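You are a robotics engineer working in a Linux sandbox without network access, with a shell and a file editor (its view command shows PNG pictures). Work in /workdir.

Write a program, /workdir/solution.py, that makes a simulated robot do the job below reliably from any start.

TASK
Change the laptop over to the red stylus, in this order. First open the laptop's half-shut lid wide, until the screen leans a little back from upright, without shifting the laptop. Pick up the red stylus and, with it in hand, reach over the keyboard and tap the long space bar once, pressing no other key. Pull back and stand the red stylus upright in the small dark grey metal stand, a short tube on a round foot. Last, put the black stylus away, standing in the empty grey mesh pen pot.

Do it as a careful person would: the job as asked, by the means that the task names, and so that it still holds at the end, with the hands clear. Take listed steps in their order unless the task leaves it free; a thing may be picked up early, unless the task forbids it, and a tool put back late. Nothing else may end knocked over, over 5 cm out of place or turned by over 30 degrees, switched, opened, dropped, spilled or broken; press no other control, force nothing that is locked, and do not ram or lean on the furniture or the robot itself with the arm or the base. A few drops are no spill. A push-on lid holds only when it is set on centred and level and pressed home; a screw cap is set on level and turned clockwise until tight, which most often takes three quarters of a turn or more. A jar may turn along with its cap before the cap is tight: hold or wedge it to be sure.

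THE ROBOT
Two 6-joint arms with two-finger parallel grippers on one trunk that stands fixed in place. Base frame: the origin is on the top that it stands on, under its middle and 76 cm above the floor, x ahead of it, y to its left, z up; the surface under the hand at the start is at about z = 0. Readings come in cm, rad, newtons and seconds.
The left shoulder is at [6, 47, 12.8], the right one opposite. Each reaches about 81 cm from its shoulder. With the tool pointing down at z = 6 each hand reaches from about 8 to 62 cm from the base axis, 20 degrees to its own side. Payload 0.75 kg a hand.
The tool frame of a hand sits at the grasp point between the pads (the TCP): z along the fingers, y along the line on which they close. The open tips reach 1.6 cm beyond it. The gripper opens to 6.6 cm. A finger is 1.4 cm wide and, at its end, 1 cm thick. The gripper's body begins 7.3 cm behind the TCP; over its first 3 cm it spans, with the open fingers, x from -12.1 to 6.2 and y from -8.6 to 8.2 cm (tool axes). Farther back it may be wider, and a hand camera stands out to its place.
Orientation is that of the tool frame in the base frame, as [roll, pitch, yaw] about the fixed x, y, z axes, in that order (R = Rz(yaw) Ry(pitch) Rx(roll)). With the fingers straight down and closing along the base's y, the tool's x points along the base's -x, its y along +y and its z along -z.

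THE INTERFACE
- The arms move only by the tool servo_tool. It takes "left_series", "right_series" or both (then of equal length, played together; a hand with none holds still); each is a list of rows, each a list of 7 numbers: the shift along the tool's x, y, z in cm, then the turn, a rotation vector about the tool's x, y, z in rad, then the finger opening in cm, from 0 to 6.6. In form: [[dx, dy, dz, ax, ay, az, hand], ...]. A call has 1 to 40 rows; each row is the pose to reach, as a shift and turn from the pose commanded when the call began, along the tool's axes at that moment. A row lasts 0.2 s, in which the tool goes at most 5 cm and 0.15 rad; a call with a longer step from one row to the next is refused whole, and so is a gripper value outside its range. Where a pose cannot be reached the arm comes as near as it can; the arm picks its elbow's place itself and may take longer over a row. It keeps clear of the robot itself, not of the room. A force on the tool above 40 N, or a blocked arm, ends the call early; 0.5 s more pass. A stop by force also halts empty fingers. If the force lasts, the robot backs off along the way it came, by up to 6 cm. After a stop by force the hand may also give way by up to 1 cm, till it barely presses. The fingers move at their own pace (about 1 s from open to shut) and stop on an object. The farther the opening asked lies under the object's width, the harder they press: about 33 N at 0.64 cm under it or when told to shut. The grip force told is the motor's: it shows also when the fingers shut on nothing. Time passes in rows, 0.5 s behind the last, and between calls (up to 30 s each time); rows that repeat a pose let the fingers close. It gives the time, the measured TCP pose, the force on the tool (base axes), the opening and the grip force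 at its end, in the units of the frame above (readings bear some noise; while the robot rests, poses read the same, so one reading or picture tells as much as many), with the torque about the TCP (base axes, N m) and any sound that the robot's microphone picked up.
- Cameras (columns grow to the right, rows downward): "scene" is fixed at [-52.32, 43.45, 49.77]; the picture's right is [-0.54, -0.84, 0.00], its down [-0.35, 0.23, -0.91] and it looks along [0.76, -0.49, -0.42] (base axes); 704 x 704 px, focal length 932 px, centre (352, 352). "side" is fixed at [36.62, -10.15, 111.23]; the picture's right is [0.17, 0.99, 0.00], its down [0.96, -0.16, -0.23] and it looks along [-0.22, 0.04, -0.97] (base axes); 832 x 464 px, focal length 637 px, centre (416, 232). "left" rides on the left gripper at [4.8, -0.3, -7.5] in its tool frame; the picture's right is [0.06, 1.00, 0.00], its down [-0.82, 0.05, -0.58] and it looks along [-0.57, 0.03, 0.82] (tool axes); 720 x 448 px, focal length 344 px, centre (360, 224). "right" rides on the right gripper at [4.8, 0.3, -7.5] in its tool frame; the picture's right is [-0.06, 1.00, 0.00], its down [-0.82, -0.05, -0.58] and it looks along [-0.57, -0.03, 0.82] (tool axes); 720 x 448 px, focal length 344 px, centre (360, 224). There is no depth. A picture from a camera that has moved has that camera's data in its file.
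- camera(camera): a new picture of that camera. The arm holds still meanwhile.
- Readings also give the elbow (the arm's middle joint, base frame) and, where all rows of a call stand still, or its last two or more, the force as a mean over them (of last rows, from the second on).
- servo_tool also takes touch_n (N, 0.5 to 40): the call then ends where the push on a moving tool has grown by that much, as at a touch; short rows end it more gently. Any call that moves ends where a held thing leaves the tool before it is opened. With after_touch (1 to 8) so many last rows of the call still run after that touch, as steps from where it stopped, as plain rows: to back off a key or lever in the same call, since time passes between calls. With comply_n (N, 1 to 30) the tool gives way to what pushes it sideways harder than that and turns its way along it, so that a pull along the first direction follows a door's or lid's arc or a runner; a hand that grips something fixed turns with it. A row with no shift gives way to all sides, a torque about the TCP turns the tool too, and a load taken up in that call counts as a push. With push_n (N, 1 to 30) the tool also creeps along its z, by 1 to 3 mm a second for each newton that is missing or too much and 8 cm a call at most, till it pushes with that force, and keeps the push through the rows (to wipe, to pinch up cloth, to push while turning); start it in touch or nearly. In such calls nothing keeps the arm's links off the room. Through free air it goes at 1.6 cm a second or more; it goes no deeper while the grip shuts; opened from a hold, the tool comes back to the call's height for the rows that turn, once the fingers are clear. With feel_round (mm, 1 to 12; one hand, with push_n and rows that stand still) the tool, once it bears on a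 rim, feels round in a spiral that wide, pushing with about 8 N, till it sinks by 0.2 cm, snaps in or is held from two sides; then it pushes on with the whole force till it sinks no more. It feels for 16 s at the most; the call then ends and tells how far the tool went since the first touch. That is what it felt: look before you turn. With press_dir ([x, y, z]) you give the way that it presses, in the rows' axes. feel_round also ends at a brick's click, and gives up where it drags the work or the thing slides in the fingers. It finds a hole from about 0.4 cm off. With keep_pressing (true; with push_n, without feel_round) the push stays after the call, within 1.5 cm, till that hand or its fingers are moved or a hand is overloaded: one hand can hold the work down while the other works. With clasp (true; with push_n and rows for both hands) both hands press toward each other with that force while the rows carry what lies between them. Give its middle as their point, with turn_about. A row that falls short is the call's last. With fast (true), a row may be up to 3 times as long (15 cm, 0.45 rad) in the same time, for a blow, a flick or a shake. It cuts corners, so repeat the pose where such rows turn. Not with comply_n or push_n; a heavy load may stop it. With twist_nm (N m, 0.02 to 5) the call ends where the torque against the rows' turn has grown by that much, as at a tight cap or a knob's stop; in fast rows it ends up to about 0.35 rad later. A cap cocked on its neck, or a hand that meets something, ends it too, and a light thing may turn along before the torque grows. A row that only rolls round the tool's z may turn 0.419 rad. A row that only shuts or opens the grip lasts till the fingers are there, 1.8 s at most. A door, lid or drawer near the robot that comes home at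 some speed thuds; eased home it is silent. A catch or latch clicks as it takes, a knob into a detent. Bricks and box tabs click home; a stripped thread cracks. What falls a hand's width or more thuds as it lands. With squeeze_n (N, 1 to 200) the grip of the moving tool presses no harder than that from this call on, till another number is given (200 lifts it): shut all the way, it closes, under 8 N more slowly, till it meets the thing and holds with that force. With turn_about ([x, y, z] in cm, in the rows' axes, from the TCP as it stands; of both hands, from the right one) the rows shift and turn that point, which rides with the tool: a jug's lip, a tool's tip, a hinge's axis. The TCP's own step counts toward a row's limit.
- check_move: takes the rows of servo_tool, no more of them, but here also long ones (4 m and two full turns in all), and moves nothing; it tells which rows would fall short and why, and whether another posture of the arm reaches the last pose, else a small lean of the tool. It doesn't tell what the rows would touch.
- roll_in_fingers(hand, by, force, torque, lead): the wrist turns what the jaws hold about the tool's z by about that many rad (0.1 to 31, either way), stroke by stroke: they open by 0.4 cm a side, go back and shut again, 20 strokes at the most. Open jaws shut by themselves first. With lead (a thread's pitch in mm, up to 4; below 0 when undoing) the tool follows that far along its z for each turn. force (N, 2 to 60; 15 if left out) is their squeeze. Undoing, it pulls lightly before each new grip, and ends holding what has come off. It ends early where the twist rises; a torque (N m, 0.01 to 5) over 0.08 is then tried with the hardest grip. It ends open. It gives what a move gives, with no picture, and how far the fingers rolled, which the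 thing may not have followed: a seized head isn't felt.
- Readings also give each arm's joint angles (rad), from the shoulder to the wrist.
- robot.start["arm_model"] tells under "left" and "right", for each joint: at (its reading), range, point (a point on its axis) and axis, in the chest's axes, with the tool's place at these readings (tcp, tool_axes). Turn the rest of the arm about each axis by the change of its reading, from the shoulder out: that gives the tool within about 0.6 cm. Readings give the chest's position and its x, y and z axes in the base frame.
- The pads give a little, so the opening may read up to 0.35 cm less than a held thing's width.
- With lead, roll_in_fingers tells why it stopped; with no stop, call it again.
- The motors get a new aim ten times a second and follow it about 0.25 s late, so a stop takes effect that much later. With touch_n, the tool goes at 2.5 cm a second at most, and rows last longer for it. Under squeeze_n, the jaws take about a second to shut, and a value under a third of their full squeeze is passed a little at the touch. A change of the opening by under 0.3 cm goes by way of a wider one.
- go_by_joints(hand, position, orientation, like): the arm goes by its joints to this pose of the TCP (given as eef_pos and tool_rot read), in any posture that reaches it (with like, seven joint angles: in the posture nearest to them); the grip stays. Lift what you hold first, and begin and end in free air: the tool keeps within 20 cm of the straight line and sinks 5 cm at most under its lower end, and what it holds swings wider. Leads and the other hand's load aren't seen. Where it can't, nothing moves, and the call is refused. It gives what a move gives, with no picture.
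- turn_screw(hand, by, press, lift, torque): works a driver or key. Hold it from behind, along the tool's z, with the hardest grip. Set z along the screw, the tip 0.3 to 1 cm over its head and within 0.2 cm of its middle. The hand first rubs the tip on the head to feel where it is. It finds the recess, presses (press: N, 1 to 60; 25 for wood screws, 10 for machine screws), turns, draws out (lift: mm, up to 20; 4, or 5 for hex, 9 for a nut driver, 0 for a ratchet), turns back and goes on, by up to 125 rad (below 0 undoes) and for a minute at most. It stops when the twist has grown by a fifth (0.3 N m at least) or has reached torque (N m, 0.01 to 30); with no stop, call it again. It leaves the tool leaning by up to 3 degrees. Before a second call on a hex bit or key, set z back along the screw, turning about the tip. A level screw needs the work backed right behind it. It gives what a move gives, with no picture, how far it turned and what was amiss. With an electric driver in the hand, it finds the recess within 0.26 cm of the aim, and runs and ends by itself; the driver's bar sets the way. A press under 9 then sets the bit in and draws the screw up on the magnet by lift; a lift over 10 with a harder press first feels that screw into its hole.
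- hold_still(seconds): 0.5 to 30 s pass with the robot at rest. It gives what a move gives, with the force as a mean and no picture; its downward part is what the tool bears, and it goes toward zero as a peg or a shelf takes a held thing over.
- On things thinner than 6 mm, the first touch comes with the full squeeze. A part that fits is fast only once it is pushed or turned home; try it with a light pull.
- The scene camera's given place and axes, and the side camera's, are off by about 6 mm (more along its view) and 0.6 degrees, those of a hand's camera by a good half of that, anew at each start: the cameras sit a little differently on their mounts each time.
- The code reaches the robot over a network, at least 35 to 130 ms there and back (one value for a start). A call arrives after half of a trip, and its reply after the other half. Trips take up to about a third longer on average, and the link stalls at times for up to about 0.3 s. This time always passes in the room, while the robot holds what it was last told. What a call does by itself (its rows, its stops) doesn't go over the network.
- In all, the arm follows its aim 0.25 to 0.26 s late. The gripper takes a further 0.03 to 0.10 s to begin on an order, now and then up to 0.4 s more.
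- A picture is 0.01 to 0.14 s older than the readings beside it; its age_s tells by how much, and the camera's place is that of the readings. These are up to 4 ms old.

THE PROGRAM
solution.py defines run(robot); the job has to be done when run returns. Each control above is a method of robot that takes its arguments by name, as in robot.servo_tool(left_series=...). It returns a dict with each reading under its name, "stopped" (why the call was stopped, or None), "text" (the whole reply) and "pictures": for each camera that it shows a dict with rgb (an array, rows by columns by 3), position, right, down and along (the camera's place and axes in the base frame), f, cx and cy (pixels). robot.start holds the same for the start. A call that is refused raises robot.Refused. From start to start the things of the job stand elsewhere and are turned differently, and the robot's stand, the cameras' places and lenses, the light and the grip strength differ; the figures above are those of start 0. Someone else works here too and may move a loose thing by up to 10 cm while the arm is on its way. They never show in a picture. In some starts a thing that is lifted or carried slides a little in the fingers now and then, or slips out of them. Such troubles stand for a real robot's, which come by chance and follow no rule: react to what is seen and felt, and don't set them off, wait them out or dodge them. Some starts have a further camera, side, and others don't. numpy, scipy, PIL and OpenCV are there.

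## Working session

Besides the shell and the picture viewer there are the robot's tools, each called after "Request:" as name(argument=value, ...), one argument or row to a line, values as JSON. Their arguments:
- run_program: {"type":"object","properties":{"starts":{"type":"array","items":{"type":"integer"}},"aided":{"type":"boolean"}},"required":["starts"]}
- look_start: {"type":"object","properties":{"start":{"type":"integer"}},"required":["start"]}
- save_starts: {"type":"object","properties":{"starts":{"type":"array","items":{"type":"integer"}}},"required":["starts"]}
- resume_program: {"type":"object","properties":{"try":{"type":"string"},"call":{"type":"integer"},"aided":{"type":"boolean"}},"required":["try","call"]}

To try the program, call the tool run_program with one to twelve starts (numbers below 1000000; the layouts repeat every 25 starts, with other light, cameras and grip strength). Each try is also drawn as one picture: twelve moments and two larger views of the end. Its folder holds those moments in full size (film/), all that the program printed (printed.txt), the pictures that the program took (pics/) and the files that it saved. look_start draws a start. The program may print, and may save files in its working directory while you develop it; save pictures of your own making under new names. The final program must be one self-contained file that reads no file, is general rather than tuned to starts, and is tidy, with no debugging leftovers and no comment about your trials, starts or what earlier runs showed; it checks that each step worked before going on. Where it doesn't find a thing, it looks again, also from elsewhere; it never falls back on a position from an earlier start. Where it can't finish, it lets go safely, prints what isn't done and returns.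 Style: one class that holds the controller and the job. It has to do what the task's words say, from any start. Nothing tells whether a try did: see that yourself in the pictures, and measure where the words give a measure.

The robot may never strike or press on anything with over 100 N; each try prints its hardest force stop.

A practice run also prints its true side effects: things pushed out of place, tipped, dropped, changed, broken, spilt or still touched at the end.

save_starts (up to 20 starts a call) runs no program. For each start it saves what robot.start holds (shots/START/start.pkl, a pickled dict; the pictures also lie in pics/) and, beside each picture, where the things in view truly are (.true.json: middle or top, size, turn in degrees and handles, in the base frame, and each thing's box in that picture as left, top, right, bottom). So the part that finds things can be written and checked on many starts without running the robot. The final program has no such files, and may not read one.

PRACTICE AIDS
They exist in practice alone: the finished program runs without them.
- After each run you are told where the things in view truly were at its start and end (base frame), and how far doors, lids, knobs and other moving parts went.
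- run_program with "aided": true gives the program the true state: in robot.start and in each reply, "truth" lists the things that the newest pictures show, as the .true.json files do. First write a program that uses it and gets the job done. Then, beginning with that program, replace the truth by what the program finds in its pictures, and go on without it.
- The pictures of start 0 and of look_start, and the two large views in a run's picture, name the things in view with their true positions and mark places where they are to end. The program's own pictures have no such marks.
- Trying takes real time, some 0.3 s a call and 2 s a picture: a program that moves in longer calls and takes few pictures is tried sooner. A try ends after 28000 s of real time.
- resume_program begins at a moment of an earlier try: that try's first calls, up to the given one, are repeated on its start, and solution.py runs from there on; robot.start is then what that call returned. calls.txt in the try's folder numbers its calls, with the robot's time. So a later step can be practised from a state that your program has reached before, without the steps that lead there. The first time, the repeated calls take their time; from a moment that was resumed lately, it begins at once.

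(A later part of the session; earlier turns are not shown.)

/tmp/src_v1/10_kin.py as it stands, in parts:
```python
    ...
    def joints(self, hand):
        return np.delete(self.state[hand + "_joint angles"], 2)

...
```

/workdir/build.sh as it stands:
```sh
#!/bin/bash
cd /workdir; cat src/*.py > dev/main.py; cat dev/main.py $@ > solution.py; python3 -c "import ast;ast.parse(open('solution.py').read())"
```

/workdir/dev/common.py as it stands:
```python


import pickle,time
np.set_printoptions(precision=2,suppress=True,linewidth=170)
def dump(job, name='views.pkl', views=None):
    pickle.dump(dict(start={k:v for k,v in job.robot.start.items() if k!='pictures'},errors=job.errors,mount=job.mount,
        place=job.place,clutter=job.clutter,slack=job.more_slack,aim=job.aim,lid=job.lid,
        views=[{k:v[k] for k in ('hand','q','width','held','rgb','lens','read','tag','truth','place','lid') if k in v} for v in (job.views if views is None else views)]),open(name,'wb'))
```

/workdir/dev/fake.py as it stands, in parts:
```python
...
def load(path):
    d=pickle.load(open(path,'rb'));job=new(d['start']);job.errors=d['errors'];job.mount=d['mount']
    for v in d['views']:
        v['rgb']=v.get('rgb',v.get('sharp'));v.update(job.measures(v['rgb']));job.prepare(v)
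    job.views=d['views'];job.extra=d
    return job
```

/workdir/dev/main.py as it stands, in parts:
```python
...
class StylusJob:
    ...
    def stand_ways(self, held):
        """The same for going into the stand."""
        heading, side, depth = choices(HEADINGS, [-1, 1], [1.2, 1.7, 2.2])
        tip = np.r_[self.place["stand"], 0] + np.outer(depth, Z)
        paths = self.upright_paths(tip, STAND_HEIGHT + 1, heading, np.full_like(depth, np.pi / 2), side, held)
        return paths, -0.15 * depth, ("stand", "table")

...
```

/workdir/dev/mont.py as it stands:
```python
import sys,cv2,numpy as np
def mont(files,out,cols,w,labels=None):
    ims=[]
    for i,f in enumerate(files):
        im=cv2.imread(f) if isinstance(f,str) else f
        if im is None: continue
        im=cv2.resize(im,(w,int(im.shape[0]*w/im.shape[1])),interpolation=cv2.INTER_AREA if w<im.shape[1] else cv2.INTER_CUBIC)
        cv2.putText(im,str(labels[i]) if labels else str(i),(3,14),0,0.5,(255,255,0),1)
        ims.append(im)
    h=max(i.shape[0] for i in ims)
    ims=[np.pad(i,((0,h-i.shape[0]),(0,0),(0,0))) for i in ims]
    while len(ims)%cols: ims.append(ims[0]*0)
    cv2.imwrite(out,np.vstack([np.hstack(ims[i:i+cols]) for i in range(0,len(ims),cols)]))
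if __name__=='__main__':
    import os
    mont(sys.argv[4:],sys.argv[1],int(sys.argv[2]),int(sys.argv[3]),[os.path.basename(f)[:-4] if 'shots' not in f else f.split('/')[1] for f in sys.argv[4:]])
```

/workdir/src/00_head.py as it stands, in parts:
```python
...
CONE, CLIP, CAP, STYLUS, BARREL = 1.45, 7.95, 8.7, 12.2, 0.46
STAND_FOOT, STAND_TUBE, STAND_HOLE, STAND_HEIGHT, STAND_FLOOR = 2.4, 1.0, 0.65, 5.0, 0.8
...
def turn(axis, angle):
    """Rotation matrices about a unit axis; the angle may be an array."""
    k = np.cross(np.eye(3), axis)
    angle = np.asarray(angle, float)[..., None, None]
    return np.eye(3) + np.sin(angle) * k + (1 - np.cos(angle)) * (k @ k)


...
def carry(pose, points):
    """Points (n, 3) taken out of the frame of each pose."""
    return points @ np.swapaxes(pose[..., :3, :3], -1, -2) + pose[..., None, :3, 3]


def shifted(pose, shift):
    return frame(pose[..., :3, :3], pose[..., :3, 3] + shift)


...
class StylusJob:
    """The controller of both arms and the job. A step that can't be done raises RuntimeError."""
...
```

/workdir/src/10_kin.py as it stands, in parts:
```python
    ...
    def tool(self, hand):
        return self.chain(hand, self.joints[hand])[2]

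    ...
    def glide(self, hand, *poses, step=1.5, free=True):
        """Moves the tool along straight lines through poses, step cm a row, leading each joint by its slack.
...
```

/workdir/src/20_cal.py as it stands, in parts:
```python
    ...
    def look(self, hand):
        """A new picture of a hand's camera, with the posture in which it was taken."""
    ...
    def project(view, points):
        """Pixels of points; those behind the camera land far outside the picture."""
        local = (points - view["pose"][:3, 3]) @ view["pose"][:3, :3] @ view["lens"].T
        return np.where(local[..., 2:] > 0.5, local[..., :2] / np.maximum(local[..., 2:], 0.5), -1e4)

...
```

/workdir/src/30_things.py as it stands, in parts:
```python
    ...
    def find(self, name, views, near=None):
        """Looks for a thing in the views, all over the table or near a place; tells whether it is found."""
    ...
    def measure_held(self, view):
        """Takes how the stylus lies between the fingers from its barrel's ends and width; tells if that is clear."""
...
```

```bash
cd /workdir; python3 dev/scan.py 027; grep -n -A200 'stow red' runs/027_start211/log.txt | cut -c1-190 | head -120
```

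```text
== 027_start203 clicks 1 stow 0.65 0.55 lid 34.8 103.9 picks 3 313  real 628
== 027_start208 clicks 1 stow 0.61 0.46 lid 35.3 104.7 picks 4 331  real 679
    261 measure_held v36 -> True [-2.16 0.05 -0.06 -9.99 -0.81] q0.35
    276 measure_held v37 -> True [2.23 0.01 0.03 9.97 0.08] q0.46
    313 measure_held v42 -> True [-0.45 -0.01 0.02 -1. 0.33] q0.31
== 027_start209 clicks 1 stow 0.59 0.39 lid 34.8 104.7 picks 3 301  real 624
    170 measure_held v24 -> True [-0.36 -0.03 -0.06 1.94 -0.39] q0.45
    233 measure_held v32 -> True [1.08 0.01 0.08 1.48 0.03] q0.43
    246 measure_held v33 -> True [-1.19 0.01 -0.07 -0.17 0.67] q0.48
    276 measure_held v37 -> True [0.17 -0.01 -0.03 2.86 0. ] q0.37
== 027_start211 clicks 1 stow lid 35.5 103.8 picks 2 367  real 696
    236 !! stow RuntimeError("the red stylus didn't go into the stand")
    255 !! stow RuntimeError("the red stylus didn't go into the stand")
    274 !! stow RuntimeError("the red stylus didn't go into the stand")
    290 !! stow RuntimeError("the red stylus didn't go into the stand")
    307 !! stow RuntimeError("the red stylus didn't go into the stand")
    327 !! stow RuntimeError("the red stylus didn't go into the stand")
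    345 !! stow RuntimeError("the red stylus didn't go into the stand")
== 027_start212 clicks 1 stow 0.54 0.65 lid 34.6 104.2 picks 3 292  real 604
== 027_start213 clicks 1 stow 0.61 0.49 lid 34.8 103.0 picks 2 254  real 543
    236 measure_held v33 -> True [-0.02 -0.01 0.01 2.69 0.32] q0.38
== 027_start217 clicks 1 stow 0.63 0.44 lid 35.3 103.6 picks 3 292  real 613
== 027_start220 clicks 1 stow 0.61 0.43 lid 34.8 103.3 picks 3 284  real 586
    255 measure_held v35 -> True [-0.02 0.02 0.07 -0.08 -0.05] q0.27
== 027_start222 clicks 1 stow 0.63 0.47 lid 34.5 103.2 picks 3 304  real 621
    180 measure_held v24 -> True [0.36 0. -0.05 0.33 -0.29] q0.42
== 027_start224 clicks 1 stow 0.70 0.54 lid 35.3 102.6 picks 3 285  real 594
== 027_start225 clicks 1 stow 0.63 0.63 lid 35.0 105.1 picks 3 336  real 677
    272 find pot v36 [38.42 -28.87] -> False [38.42 -28.87] [0.25, 0.05]
    272 search pot
    291 find pot v39 [38.14 -28.81] -> False [38.14 -28.81] [0.26, 0.05]
    291 search pot
== 027_start226 clicks 1 stow 0.56 0.59 lid 35.1 104.6 picks 3 345  real 651
    206 !! stow RuntimeError("the red stylus didn't go into the stand")
    229 !! stow RuntimeError("the red stylus didn't go into the stand")
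    238 measure_held v30 -> True [-0.06 0.02 0.03 -5.83 -0.13] q0.61
    317 measure_held v40 -> True [-0.4 -0.02 -0.01 0.54 0.08] q0.47
46: 217  stow red stand_ways
47- 217   bring red stand stand_ways
48- 218    approach . -> line_up 0.79/0.79 left 57
49- 219    measure_held v30 -> True [ 0.01 -0.04  0.01 -0.54 -0.09] q0.46
50- 219    find stand v30 [ 28.41 -21.53] -> True [ 28.27 -21.74] [0.71, 0.71]
51- 225     #settle line_up miss [0.25 0.05 0.02] F [ 3. -5.  4.] lag [ -1.  10.  -9. -10.  15.   5.]
52- 226    measure_held v31 -> True [-0.1  -0.    0.06  0.4   0.08] q0.49
53- 226    find stand v31 [ 28.27 -21.74] -> True [ 28.32 -21.58] [0.66, 0.66]
54- 228     #settle line_up miss [0.08 0.04 0.37] F [ 4. -9. -5.] lag [ 1. 56. -8. -8.  6. 11.]
55- 229     #settle line_up miss [0.08 0.02 0.39] F [ 11. -24.  -4.] lag [ 3. 57. -5. -4.  5.  5.]
56- 230     #settle line_up miss [-0.08 -0.13  0.49] F [ 10. -20.  -6.] lag [  3.  58.  -6. -15.   6.  13.]
57- 231     #settle line_up miss [-0.13 -0.11  0.3 ] F [  8. -17.  -6.] lag [  2.  56.  -3. -13.   3.   6.]
58- 232     #settle line_up miss [-0.01 -0.09  0.  ] F [-1. -1. -7.] lag [  1.  52.  18. -12.  -4.  11.]
59- 233   #stow  miss [-0.05 -0.06  0.11] F [ 3. -2.  5.] lag [  1.  10.  -7. -20.   8.  21.]
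60- 235   #stow  miss [-0.02 -0.07  0.02] F [ 2. -4.  5.] lag [-1.  7. -2. -9.  7.  9.]
61- 236   #stow  miss [-0.07  0.19 -1.07] F [ 4. -4.  8.] lag [-1. -6. -2. 10.  2. -3.]
62- 236  !! stow RuntimeError("the red stylus didn't go into the stand")
63: 238  stow red stand_ways
64- 238   bring red stand stand_ways
65- 239    approach . -> line_up 0.78/0.78 left 57
66- 240    measure_held v32 -> True [-0.08 -0.01  0.06 -0.67  0.09] q0.48
67- 240    find stand v32 [ 28.32 -21.58] -> True [ 28.21 -21.8 ] [0.71, 0.71]
68- 246     #settle line_up miss [-0.03 -0.01  0.31] F [ 1. -3.  5.] lag [ 3. 12. -3. -5.  2.  1.]
69- 247     #settle line_up miss [-0.05 -0.11  0.39] F [  9. -20.  -5.] lag [ 2. 58. -3. -7. -3.  5.]
70- 248     #settle line_up miss [-0.02 -0.13  0.36] F [  7. -14.  -5.] lag [  1.  58.  -2. -16.   7.  15.]
71- 248     #settle line_up miss [ 0.02 -0.01  0.  ] F [ 12. -22.  -5.] lag [-0. 56. -3. -4.  8.  1.]
72- 250    measure_held v33 -> True [-0.07 -0.    0.05  0.18 -0.03] q0.52
73- 250    find stand v33 [ 28.21 -21.8 ] -> True [ 28.24 -21.67] [0.63, 0.63]
74- 251     #settle line_up miss [-0.01  0.02  0.01] F [ 12. -22.  -6.] lag [-1. 54.  1. 10.  2. -9.]
75- 253   #stow  miss [-0.05  0.01  0.01] F [ 2. -4.  4.] lag [ -1.   9.  -4. -11.   4.   9.]
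76- 254   #stow  miss [-0.05  0.03 -0.03] F [1. 1. 5.] lag [-1.  9. -4. -8.  5.  3.]
77- 255   #stow  miss [-0.09  0.31 -1.25] F [ 4. -5.  8.] lag [ -2.  -5.  -3.  24.   3. -22.]
78- 255  !! stow RuntimeError("the red stylus didn't go into the stand")
79: 257  stow red stand_ways
80- 257   bring red stand stand_ways
81- 259    approach . -> line_up 0.66/0.77 left 51
82- 260    measure_held v34 -> True [-0.04 -0.01  0.04  0.01  0.07] q0.49
83- 260    find stand v34 [ 28.24 -21.67] -> True [ 28.12 -22.03] [0.69, 0.69]
84- 265     #settle line_up miss [ 0.17 -0.14  0.58] F [-2.  6.  4.] lag [-1.  8. 10. -1.  1. -6.]
85- 266     #settle line_up miss [-0.    0.03  0.11] F [-13.  23.   0.] lag [ 0. 12. 15. -6. -4.  3.]
86- 267    measure_held v35 -> True [-0.08  0.01  0.05  0.34 -0.07] q0.52
87- 267    find stand v35 [ 28.12 -22.03] -> True [ 28.19 -21.87] [0.59, 0.58]
88- 269     #settle line_up miss [ 0.03 -0.05 -0.13] F [ 13. -26.  -4.] lag [  4.  54.  -3. -14.  -1.   9.]
89- 270   #stow  miss [-0.09 -0.01  0.21] F [ 2. -4.  5.] lag [-0. 13. -5.  3.  9. -8.]
90- 272   #stow  miss [-0.09  0.05 -0.17] F [ 6. -7.  7.] lag [-5.  7. -2.  7.  5. -8.]
91- 274   #stow  miss [-0.11  0.32 -1.36] F [ 5. -5.  9.] lag [-4. -5. -9.  5.  4.  4.]
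92- 274  !! stow RuntimeError("the red stylus didn't go into the stand")
93: 275  stow red stand_ways
94- 275   bring red stand stand_ways
95- 277    approach . -> line_up 0.71/0.78 left 58
96- 278    measure_held v36 -> True [-0.06 -0.    0.04 -0.38 -0.07] q0.49
97- 278    find stand v36 [ 28.19 -21.87] -> True [ 28.13 -22.3 ] [0.69, 0.69]
98- 283     #settle line_up miss [ 0.3  -0.12  0.24] F [ 3. -5.  5.] lag [-1.  5.  3.  2.  8. -4.]
99- 284    measure_held v37 -> True [-0.07  0.    0.05  0.42  0.08] q0.51
100- 284    find stand v37 [ 28.13 -22.3 ] -> True [ 28.18 -22.14] [0.66, 0.66]
101- 286     #settle line_up miss [ 0.04  0.1  -0.16] F [-1.  0. -8.] lag [ 1. 57. 11. -9.  5.  5.]
102- 288   #stow  miss [ 0.05  0.13 -0.14] F [ 4. -8.  6.] lag [  3.   5.   1.  17.  -1. -16.]
103- 290   #stow  miss [-0.01  0.24 -1.17] F [ 1. -1. 10.] lag [ 2. -7. -5.  8.  2.  6.]
104- 290  !! stow RuntimeError("the red stylus didn't go into the stand")
105: 291  stow red stand_ways
106- 291   bring red stand stand_ways
107- 293    approach . -> line_up 0.72/0.77 left 58
108- 294    measure_held v38 -> True [-0.06 -0.01  0.05 -1.15  0.25] q0.51
109- 294    find stand v38 [ 28.18 -22.14] -> True [ 28.13 -22.32] [0.7, 0.7]
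110- 299     #settle line_up miss [0.16 0.02 0.21] F [ 3. -5.  4.] lag [ 0. 10. -5. -9.  7.  5.]
111- 300    measure_held v39 -> True [-0.05  0.    0.03  0.17 -0.13] q0.52
112- 300    find stand v39 [ 28.13 -22.32] -> True [ 28.14 -22.17] [0.61, 0.61]
113- 302     #settle line_up miss [-0.23 -0.11  0.25] F [  6. -14.  -6.] lag [  2.  59.  -6. -18.   4.  16.]
114- 303     #settle line_up miss [-0.07 -0.01 -0.16] F [ 11. -20.  -4.] lag [ -1.  56.  -9. -28.   7.  25.]
115- 304   #stow  miss [ 0.07 -0.12  0.23] F [ 3. -5.  5.] lag [-1.  5.  4. -2.  2. -7.]
116- 306   #stow  miss [ 0.03 -0.02 -0.16] F [ 3. -4.  6.] lag [-1.  2. -0. -2.  3. -5.]
117- 307   #stow  miss [ 0.02  0.19 -1.21] F [ 3. -4. 10.] lag [ -1. -10.  -2.   6.  -0.   4.]
118- 307  !! stow RuntimeError("the red stylus didn't go into the stand")
119: 309  stow red stand_ways
120- 309   bring red stand stand_ways
121- 310    approach . -> line_up 0.62/0.69 left 59
122- 312    measure_held v40 -> True [ 0.05  0.   -0.01 -0.59 -0.01] q0.52
123- 312    find stand v40 [ 28.14 -22.17] -> True [ 28.01 -22.65] [0.71, 0.7]
124- 317     #settle line_up miss [-0.   -0.1   0.32] F [ 4. -5.  5.] lag [ -3.   9.  -2. -12.   4.   8.]
125- 318     #settle line_up miss [ 0.11  0.17 -0.27] F [-0.  2. -7.] lag [-0. 54. 16. -8.  1.  8.]
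126- 319    measure_held v41 -> True [-0.02  0.    0.02  0.05 -0.12] q0.54
127- 319    find stand v41 [ 28.01 -22.65] -> True [ 28.04 -22.48] [0.59, 0.59]
128- 320     #settle line_up miss [0.12 0.01 0.15] F [ 12. -24.  -6.] lag [ 3. 57. -5. -6. -1.  5.]
129- 321     #settle line_up miss [-0.04 -0.15  0.23] F [ 11. -23.  -5.] lag [  4.  54.  -2. -16.   4.  15.]
130- 322     #settle line_up miss [-0.23  0.17 -0.52] F [-3.  3. -6.] lag [ 3. 53. 12. -9. -0.  3.]
131- 323     #settle line_up miss [-0.15 -0.09  0.28] F [-1.  2.  2.] lag [  1.  11.  -6. -15.  -3.  11.]
132- 324     #settle line_up miss [-0.01 -0.15  0.13] F [ 12. -24.  -4.] lag [ -3.  54.  -3. -21.  -0.  20.]
133- 326   #stow  miss [ 0.16 -0.04 -0.1 ] F [ 3. -3.  6.] lag [-3.  6. -5. -9. 12.  9.]
134- 327   #stow  miss [ 0.12  0.15 -1.04] F [-0.  2. 10.] lag [-4. -4. -9. -5. 13. 12.]
135- 327  !! stow RuntimeError("the red stylus didn't go into the stand")
136: 328  stow red stand_ways
137- 328   bring red stand stand_ways
138- 330    approach . -> line_up 0.62/0.68 left 59
139- 331    measure_held v42 -> True [ 0.02 -0.    0.   -1.63  0.05] q0.52
140- 331    find stand v42 [ 28.04 -22.48] -> True [ 27.92 -22.75] [0.7, 0.7]
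141- 337     #settle line_up miss [ 0.37 -0.07  0.28] F [ 2. -6.  4.] lag [ 0.  8. -2. -4. 12.  2.]
142- 338    measure_held v43 -> True [-0.05  0.    0.04  0.27 -0.14] q0.54
143- 338    find stand v43 [ 27.92 -22.75] -> True [ 27.98 -22.61] [0.69, 0.67]
144- 340     #settle line_up miss [-0.02 -0.15  0.12] F [  9. -18.  -6.] lag [  0.  53.   6.  13.   7. -18.]
145- 341     #settle line_up miss [-0.23  0.11 -0.08] F [-11.  21.   3.] lag [-5. 13.  7. -1.  8.  0.]
146- 342     #settle line_up miss [-0.2   0.03  0.2 ] F [ 12. -23.  -6.] lag [-4. 60. -9. -5.  3.  5.]
147- 343     #settle line_up miss [ 0.01 -0.02  0.21] F [  9. -20.  -7.] lag [-5. 60. -9. -9.  4.  5.]
148- 344   #stow  miss [ 0.15  0.06 -0.13] F [ 4. -5.  5.] lag [ -4.   7.  -4.   8.   7. -11.]
149- 345   #stow  miss [ 0.14  0.2  -1.05] F [ 6. -9.  7.] lag [ -3.  -6.  -1.  20.   2. -12.]
150- 345  !! stow RuntimeError("the red stylus didn't go into the stand")
151- 345  let_go
152- 346   lay left .
153- 356    approach . -> lay 2.31/2.70 left [14.    4.    3.14]
154- 357    measure_held v44 -> True [ 0.04 -0.   -0.03 -1.47 -0.03] q0.57
155- 361     #settle lay miss [ 0.14 -0.01  0.03] F [ 2. -5.  6.] lag [ 1.  4. -3.  0.  1.  1.]
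156- 367  real 696
```

```bash
cd /workdir; head -45 runs/027_start211/log.txt | cut -c1-170; cat dev/sv.py; cd dev; python3 sv.py 2 720 027_start211:30,31,36,37,40,41
```

```text
   0  survey
  83   calibrate -> 0.0008
  83  find laptop v0,1,2,3 -> True [44.42 10.08  5.16] [0.35]
  83  find red v0,1,2,3 -> True [11.99 -1.85 59.37] [0.63]
  83  find black v0,1,2,3 -> True [ 12.31  14.99 321.97] [0.58]
  83  find stand v0,1,2,3 -> True [ 28.41 -21.53] [0.5, 0.14]
  83  find pot v0,1,2,3 -> True [ 46.46 -21.49] [0.66, 0.09]
  83  measure_lid v0,1,2,3 |shade| -> True 34.8 [0.13]
  83  open_lid
  83   push_lid
 121    approach . -> push_lid 1.00/1.00 left
 122    grip left . -> w 0.00
 123     #settle push_lid miss [ 0.08  0.17 -0.05] F [ 0.  4. -7.] lag [ 1. 36.  9. 12. -7. -4.]
 124    measure_lid v18 shade -> True 35.5 [0.33]
 149   measure_lid v19,20 shade -> True 103.8 [0.31]
 149  tap_space_bar
 149   bring red laptop tap_ways stand_ways
 149    pick red .
 153     approach . -> pick 0.70/0.70 left tip [ 6.16 -0.   -0.83] dir [ 0.94 -0.   -0.34]
 154     find red v21 [11.99 -1.85  1.04] -> True [11.98 -1.9  59.28] [0.74, 0.74]
 157     find red v22 [11.98 -1.9   1.03] -> True [12.01 -1.88 59.77] [0.74, 0.62]
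 159      #settle pick miss [ 0.11  0.02 -0.04] F [ 2. -4.  4.] lag [-1.  7. -9. -5. 14.  4.]
 161     grip left . -> w 0.84
 163     measure_held v23 -> False tip [ 6.16 -0.   -0.83] dir [ 0.94 -0.   -0.34]
 163    lay left .
 172     approach . -> lay 10.52/10.52 left [26.   32.    4.19]
 174     measure_held v24 -> False tip [ 6.16 -0.   -0.83] dir [ 0.94 -0.   -0.34]
 177      #settle lay miss [-0.1   0.04 -0.08] F [ 1. -4.  6.] lag [ -0.  -4.  -1.   8.  -1. -10.]
 180    pick red .
 187     approach . -> pick 8.82/8.82 left tip [-5.3  0.   4.6] dir [-0.87  0.    0.5 ]
 189     find red v25 [26.11 31.96 -2.09] -> True [  25.9    31.64 -119.66] [0.8, 0.8]
 193     find red v26 [25.9  31.64 -2.09] -> True [  25.89   31.61 -119.61] [0.78, 0.78]
 195      #settle pick miss [-0.03  0.07 -0.03] F [ 3. -1.  6.] lag [-2. -1. -4. -1.  4. -2.]
 196     grip left . -> w 0.80
 199     measure_held v27 -> True [-0.05 -0.03 -0.03 -0.36  0.41] q0.54
 205    approach . -> line_up 1.00/1.00 left 31
 206    measure_held v28 -> True [ 0.11  0.04 -0.08 -0.48 -0.42] q0.43
 206    find laptop v28 [44.42 10.08  0.09] -> True [44.29 10.22  4.77] [0.84]
 210     #settle line_up miss [ 0.04 -0.07 -0.01] F [2. 1. 5.] lag [ -5.   2.  -3. -12.   7.   5.]
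 211    measure_held v29 -> True [-0.01  0.01  0.01  0.02  0.43] q0.40
 211    find laptop v29 [44.29 10.22  0.08] -> True [44.3  10.35  4.66] [0.76]
 212     #settle line_up miss [-0.   -0.17  0.09] F [15. -8. -3.] lag [  1.  37.  -2. -13.   6.   6.]
 213     #settle line_up miss [-0.02 -0.09  0.11] F [15. -6. -4.] lag [ -2.  36.   1. -10.  -1.   5.]
 215    note v -> stopped None heard click by ['<genexpr>', 'play', 'glide', 'w', 'tap_space_bar', 'w']
 215   #tap_space_bar  miss [ 0.22 -0.01  0.19] F [-2.  0. -8.] lag [-0. 39. 12. -6. -2.  7.]
# sv.py cols w run:n,n,n run:n ... : shows views by number
import sys,pickle,numpy as np
sys.path.insert(0,'/workdir/dev')
from mont import mont
vs=[];tags=[]
for a in sys.argv[3:]:
    r,ns=a.split(':')
    d=pickle.load(open('/workdir/runs/%s/steps.pkl'%r,'rb'))
    for n in ns.split(','):
        v=d['views'][int(n)];vs.append(np.ascontiguousarray(v['rgb'][...,::-1]));tags.append(r+' '+v.get('tag',''))
mont(vs,'/tmp/a.png',int(sys.argv[1]),int(sys.argv[2]),tags)
```

View /tmp/a.png

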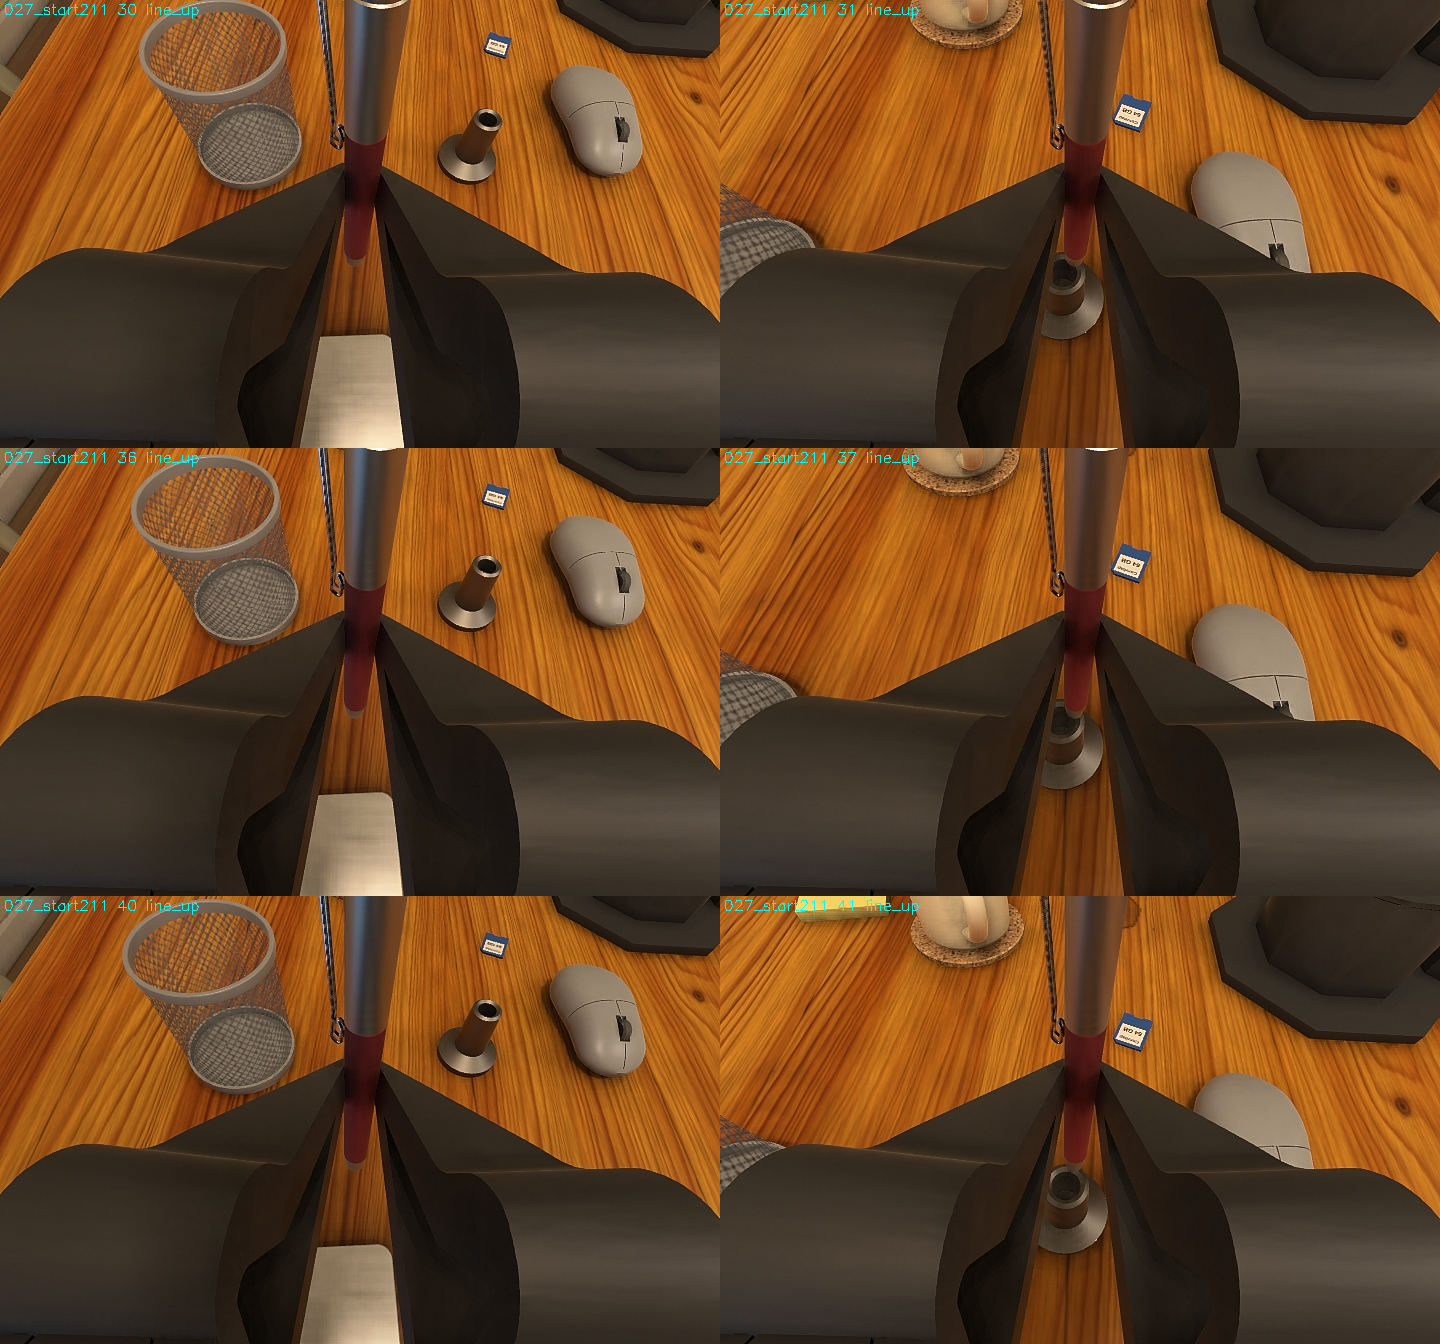

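```bash
cd /workdir/dev; cat fake.py; cat mont.py; cat r5.py | head -50
```

```text
import sys;sys.path.insert(0,'/workdir/dev')
from main import *
import pickle,time
np.set_printoptions(precision=2,suppress=True,linewidth=170)
class Fake:
    class Refused(Exception): pass
    def __init__(s,start): s.start=start;s.st=dict(start,stopped=None,text="");s.n=0;s.T={h:frame(Rotation.from_euler('xyz',start[h+'_tool_rot']).as_matrix(),start[h+'_eef_pos']) for h in HANDS}
    def set(s,h,T):
        s.T[h]=T;q=s.job.solve_arm(h,T,np.zeros(17));s.n+=1
        k=s.job.slack(h,q);q=np.clip(s.job.joints[h],q+k[0],q+k[1]);T=s.job.read_pose(h,q)
        s.st.update({h+'_joint angles':np.insert(q,2,0),h+'_eef_pos':T[:3,3],h+'_tool_rot':Rotation.from_matrix(T[:3,:3]).as_euler('xyz')})
        return dict(s.st)
    def go_by_joints(s,hand,position,orientation,like): return s.set(hand,frame(Rotation.from_euler('xyz',orientation).as_matrix(),position))
    def servo_tool(s,**k):
        (n,rows),=k.items();h=n[:-7];r=rows[-1];s.st[h+'_width']=r[6] or .82
        return dict(s.set(h,s.T[h]@frame(Rotation.from_rotvec(r[3:6]).as_matrix(),r[:3])),heard='click')
    def hold_still(s,seconds): return dict(s.st)
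    def check_move(s,**k): return {'text':''}
def new(start):
    job=StylusJob(Fake(start));job.robot.job=job;return job
def load(path):
    d=pickle.load(open(path,'rb'));job=new(d['start']);job.errors=d['errors'];job.mount=d['mount']
    for v in d['views']:
        v['rgb']=v.get('rgb',v.get('sharp'));v.update(job.measures(v['rgb']));job.prepare(v)
    job.views=d['views'];job.extra=d
    return job
import sys,cv2,numpy as np
def mont(files,out,cols,w,labels=None):
    ims=[]
    for i,f in enumerate(files):
        im=cv2.imread(f) if isinstance(f,str) else f
        if im is None: continue
        im=cv2.resize(im,(w,int(im.shape[0]*w/im.shape[1])),interpolation=cv2.INTER_AREA if w<im.shape[1] else cv2.INTER_CUBIC)
        cv2.putText(im,str(labels[i]) if labels else str(i),(3,14),0,0.5,(255,255,0),1)
        ims.append(im)
    h=max(i.shape[0] for i in ims)
    ims=[np.pad(i,((0,h-i.shape[0]),(0,0),(0,0))) for i in ims]
    while len(ims)%cols: ims.append(ims[0]*0)
    cv2.imwrite(out,np.vstack([np.hstack(ims[i:i+cols]) for i in range(0,len(ims),cols)]))
if __name__=='__main__':
    import os
    mont(sys.argv[4:],sys.argv[1],int(sys.argv[2]),int(sys.argv[3]),[os.path.basename(f)[:-4] if 'shots' not in f else f.split('/')[1] for f in sys.argv[4:]])
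# replay of close finds and held measurements on stored runs
from fake import *
import re
what=sys.argv[1]
for r in sys.argv[2:]:
    job=load('../runs/%s/steps.pkl'%r);job.lid=1.8;V=job.views;log=open('../runs/%s/log.txt'%r).read()
    fits=[];fit=job.fit
    def fit2(*a,**k):
        x=fit(*a,**k);fits.append(x);return x
    job.fit=fit2
    print('==',r)
    if 'f' in what:
      for n in WORDS:
        fits.clear();ok=job.find(n,V[:18]);print(n,job.place[n],np.array([q for _,q in fits]),end='; ')
      print()
      for n,vs in re.findall(r'find (\w+) v([\d,]+) \[',log):
        vs=[V[int(i)] for i in vs.split(',')]
        if ',' in what and n not in what.split(','): continue
        near=vs[0]['place'].get(n);fits.clear();job.place[n]=near
        ok=job.find(n,vs,near);p=job.place[n];cnt=job.contrast(vs,job.shape(n),p[None],0.2)[1][0]
        print(' ',n,[v['tag'] for v in vs],ok,(p-near)*[1,1,57][:len(p)],'cnt %.2f'%cnt,' '.join('%.2f@%.1f'%(q,np.linalg.norm((x-near)[:2])) for x,q in fits))
    if 'h' in what.split(',')[0]:
      name=None
      for m in re.finditer(r'pick (\w+) \.|measure_held v(\d+)',log):
        if m.group(1): name=m.group(1);continue
        v=V[int(m.group(2))];job.carried=name;H=v['held'];out=[]
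        if H[0,0]>0: continue
        for al,pi in((0,0),(0.8,0.1),(-0.8,-0.1),(-1,0.12)):
            piv=carry(np.linalg.inv(H),PAD[None])[0,0]*X
            v['held']=H@frame(pos=piv)@frame(turn(Y,pi))@frame(pos=-piv+al*X)
            job.measure_held(v);out.append(np.r_[v['held'][:3,3],job.found])
        out=np.array(out);print(' ',name,v['tag'],out.mean(0),'range',np.ptp(out,axis=0),'was',H[:3,3])
```

```bash
cd /workdir/dev
cat > ov.py <<'E'
# ov.py run:n,n ... : zoomed overlays of held stylus and stand
from fake import *
from mont import mont
ims=[];tags=[]
for a in sys.argv[1:]:
    r,ns=a.split(':');job=load('../runs/%s/steps.pkl'%r);job.lid=1.8
    for n in map(int,ns.split(',')):
        v=job.views[n];job.carried='red';job.place=dict(v['place']);job.measure_held(v);job.find('stand',[v],job.place['stand'])
        S=6;P=v['tool']@v['held'];st=job.place['stand']
        c=job.project(v,np.r_[st,4.5][None])[0].astype(int);x0,y0=c[0]-50,c[1]-65
        im=cv2.resize(np.ascontiguousarray(v['rgb'][y0:y0+130,x0:x0+100,::-1]),None,fx=S,fy=S,interpolation=cv2.INTER_CUBIC)
        im=(255*(im/255.)**.6).astype(np.uint8)
        def dr(pts,col):
            for p in (job.project(v,pts)-[x0,y0]+.5)*S-.5: cv2.circle(im,tuple(int(round(k)) for k in p),1,col,-1)
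        ring=turn(Z,np.linspace(0,6.28,30))@X
        for rr,z in((STAND_FOOT,0),(STAND_FOOT,.35),(STAND_HOLE,4.9),(STAND_TUBE,4.9)): dr(np.r_[st,z]+rr*ring,(0,255,0))
        rg=turn(X,np.linspace(0,6.28,16))@Y*BARREL
        dr(carry(P,rg-CONE*X),(255,255,0));dr(P[None,:3,3],(0,255,255))
        print(n,'tip',P[:3,3],'dir',P[:3,0],'stand',st,'held',v['held'][:3,3],v['held'][:3,0],'cam',v['pose'][:3,3])
        ims.append(im);tags.append(r+' %d'%n)
mont(ims,'/tmp/a.png',3,600,tags)
E
python3 ov.py 027_start211:31,37,41
```

```text
31 tip [ 27.91 -21.86   5.93] dir [-0.01 -0.   -1.  ] stand [ 28.3  -21.58] held [-5.25  0.01  4.45] [-0.87  0.01  0.49] cam [ 28.23 -16.68  20.45]
37 tip [ 27.69 -22.31   5.76] dir [-0.01 -0.01 -1.  ] stand [ 28.19 -22.13] held [-5.02  0.03  4.  ] [-0.87  0.01  0.49] cam [ 28.08 -17.38  19.84]
41 tip [ 27.8  -22.99   6.38] dir [ 0.   -0.01 -1.  ] stand [ 28.04 -22.48] held [-5.14  0.02  3.81] [-0.89  0.01  0.46] cam [ 27.96 -17.82  20.31]
```

View /tmp/a.png

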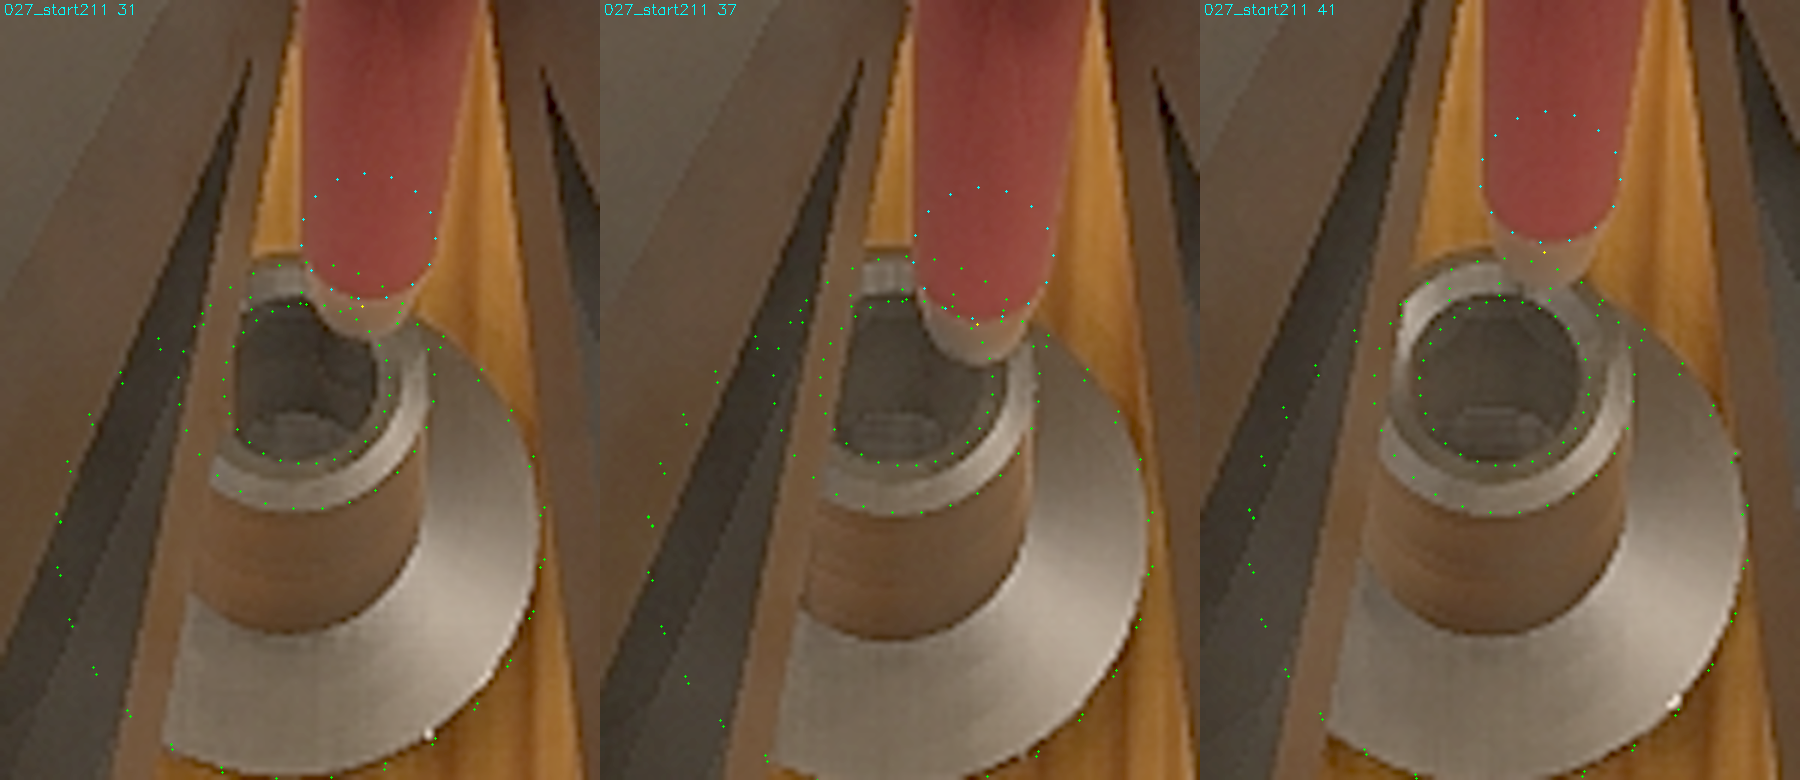

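```bash
cd /workdir; ls dev; ls runs/027_start211; grep -n -B3 -A12 ' 23[0-6]\.' runs/027_start211/calls.txt | cut -c1-150 | head -40; ls runs | head -40 | tr '\n' ' '
```

```text
ba0.py
brief.sh
cal.py
common.py
cover.py
cover2.py
dry.py
fake.py
faults.py
fing.py
fit0.py
fit1.py
fit2.py
g1.py
g2.py
g3.py
g4.py
g5.py
g6.py
k0.py
k1.py
k2.py
k3.py
k4.py
kin.py
lay.py
layouts.pkl
m1.py
m2.py
m3.py
m4.py
m5.py
main.py
margins.py
mode.py
mont.py
ov.py
p1.py
place0.pkl
place1.pkl
place12.pkl
place17.pkl
place19.pkl
place5.pkl
place7.pkl
place9.pkl
q1.py
q2.py
q3.py
q4.py
q5.py
r1.py
r2.py
r3.py
r4.py
r5.py
r6.py
r7.py
r8.py
scan.py
show.py
src_v2
summ.py
sv.py
t1.py
t2.py
t_a.py
t_c.py
t_log.py
t_tap.py
tail_survey.py
truth.py
vis.py
calls.txt
film
film.png
log.txt
pics
printed.txt
solution.py
steps.pkl
186-186 228.1 s servo_tool
187-187 228.8 s servo_tool
188-188 229.8 s servo_tool
189:189 230.6 s servo_tool
190:190 231.6 s servo_tool
191:191 233.3 s servo_tool
192:192 234.7 s servo_tool
193:193 235.9 s servo_tool
194-194 237.7 s servo_tool
195-195 237.8 s check_move
196-196 237.8 s check_move
197-197 237.8 s check_move
198-198 237.9 s check_move
199-199 237.9 s check_move
200-200 239.2 s go_by_joints
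201-201 239.3 s check_move
202-202 240.3 s hold_still
203-203 240.4 s camera
204-204 244.6 s servo_tool
205-205 246.0 s servo_tool
006_start0 006_start1 006_start12 006_start17 006_start19 006_start5 006_start7 006_start9 007_start0 008_start0 008_start17 008_start5 008_start9 014_start0 014_start17 014_start2 014_start9 015_start33 015_start36 015_start37 015_start38 015_start45 015_start47 015_start49 015_start51 016_start37 016_start38 016_start47 017_start54 017_start65 018_start54 018_start65 019_start65 020_start65 021_start65 022_start103 022_start104 022_start105 022_start106 022_start107 
```

```bash
cd /workdir; cat > dev/t_r.py <<'E'


def restore(robot,path,n,lag,hand,name):
    d=pickle.load(open(path,'rb'));st=dict(d['start']);st.update(robot.start)
    class R:
        start=st
        def __getattr__(s,k): return getattr(robot,k)
    job=StylusJob(R());job.errors,job.mount,job.clutter,job.more_slack,job.lid=d['errors'],d['mount'],d['clutter'],d['slack'],d['lid']
    v=d['views'][n];job.place=dict(v['place']);job.held[hand]=v['held'];job.carried=name;job.opening[hand]=0
    job.aim[hand]=job.joints[hand]-np.array(lag)/1000
    return job
def run(robot):
    job=restore(robot,'/workdir/runs/027_start211/steps.pkl',31,[1,52,18,-12,-4,11],'left','red');h='left';V=[]
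    job.place['stand']=np.array([28.32,-21.58]);st=job.place['stand'].copy();H=job.held[h].copy()
    above=job.stand_ways(H)[0][57][2]
    np.set_printoptions(precision=3)
    for dz in (0,1.2,2.4,3.0,3.6):
        if dz: job.glide(h,shifted(above,-dz*Z),step=0.4,free=False)
        v=job.look(h);v['place']=dict(job.place);V.append(v)
        r=robot.camera(camera='side') if 'side' in robot.start['pictures'] else robot.camera(camera='scene')
        P=job.tool(h)@H
        job.find('stand',[v],st)
        print(dz,'tip',P[:3,3],'mid',carry(P,np.array([[-6.1,0,0]]))[0],'stand seen',job.place['stand'])
        print('   ',[t for t in r['truth'] if 'styl' in str(t)][:4] if isinstance(r['truth'],list) else r['truth'])
    dump(job,'steps.pkl',V)
E
./build.sh dev/common.py dev/t_r.py
```

```text
(no output)
```

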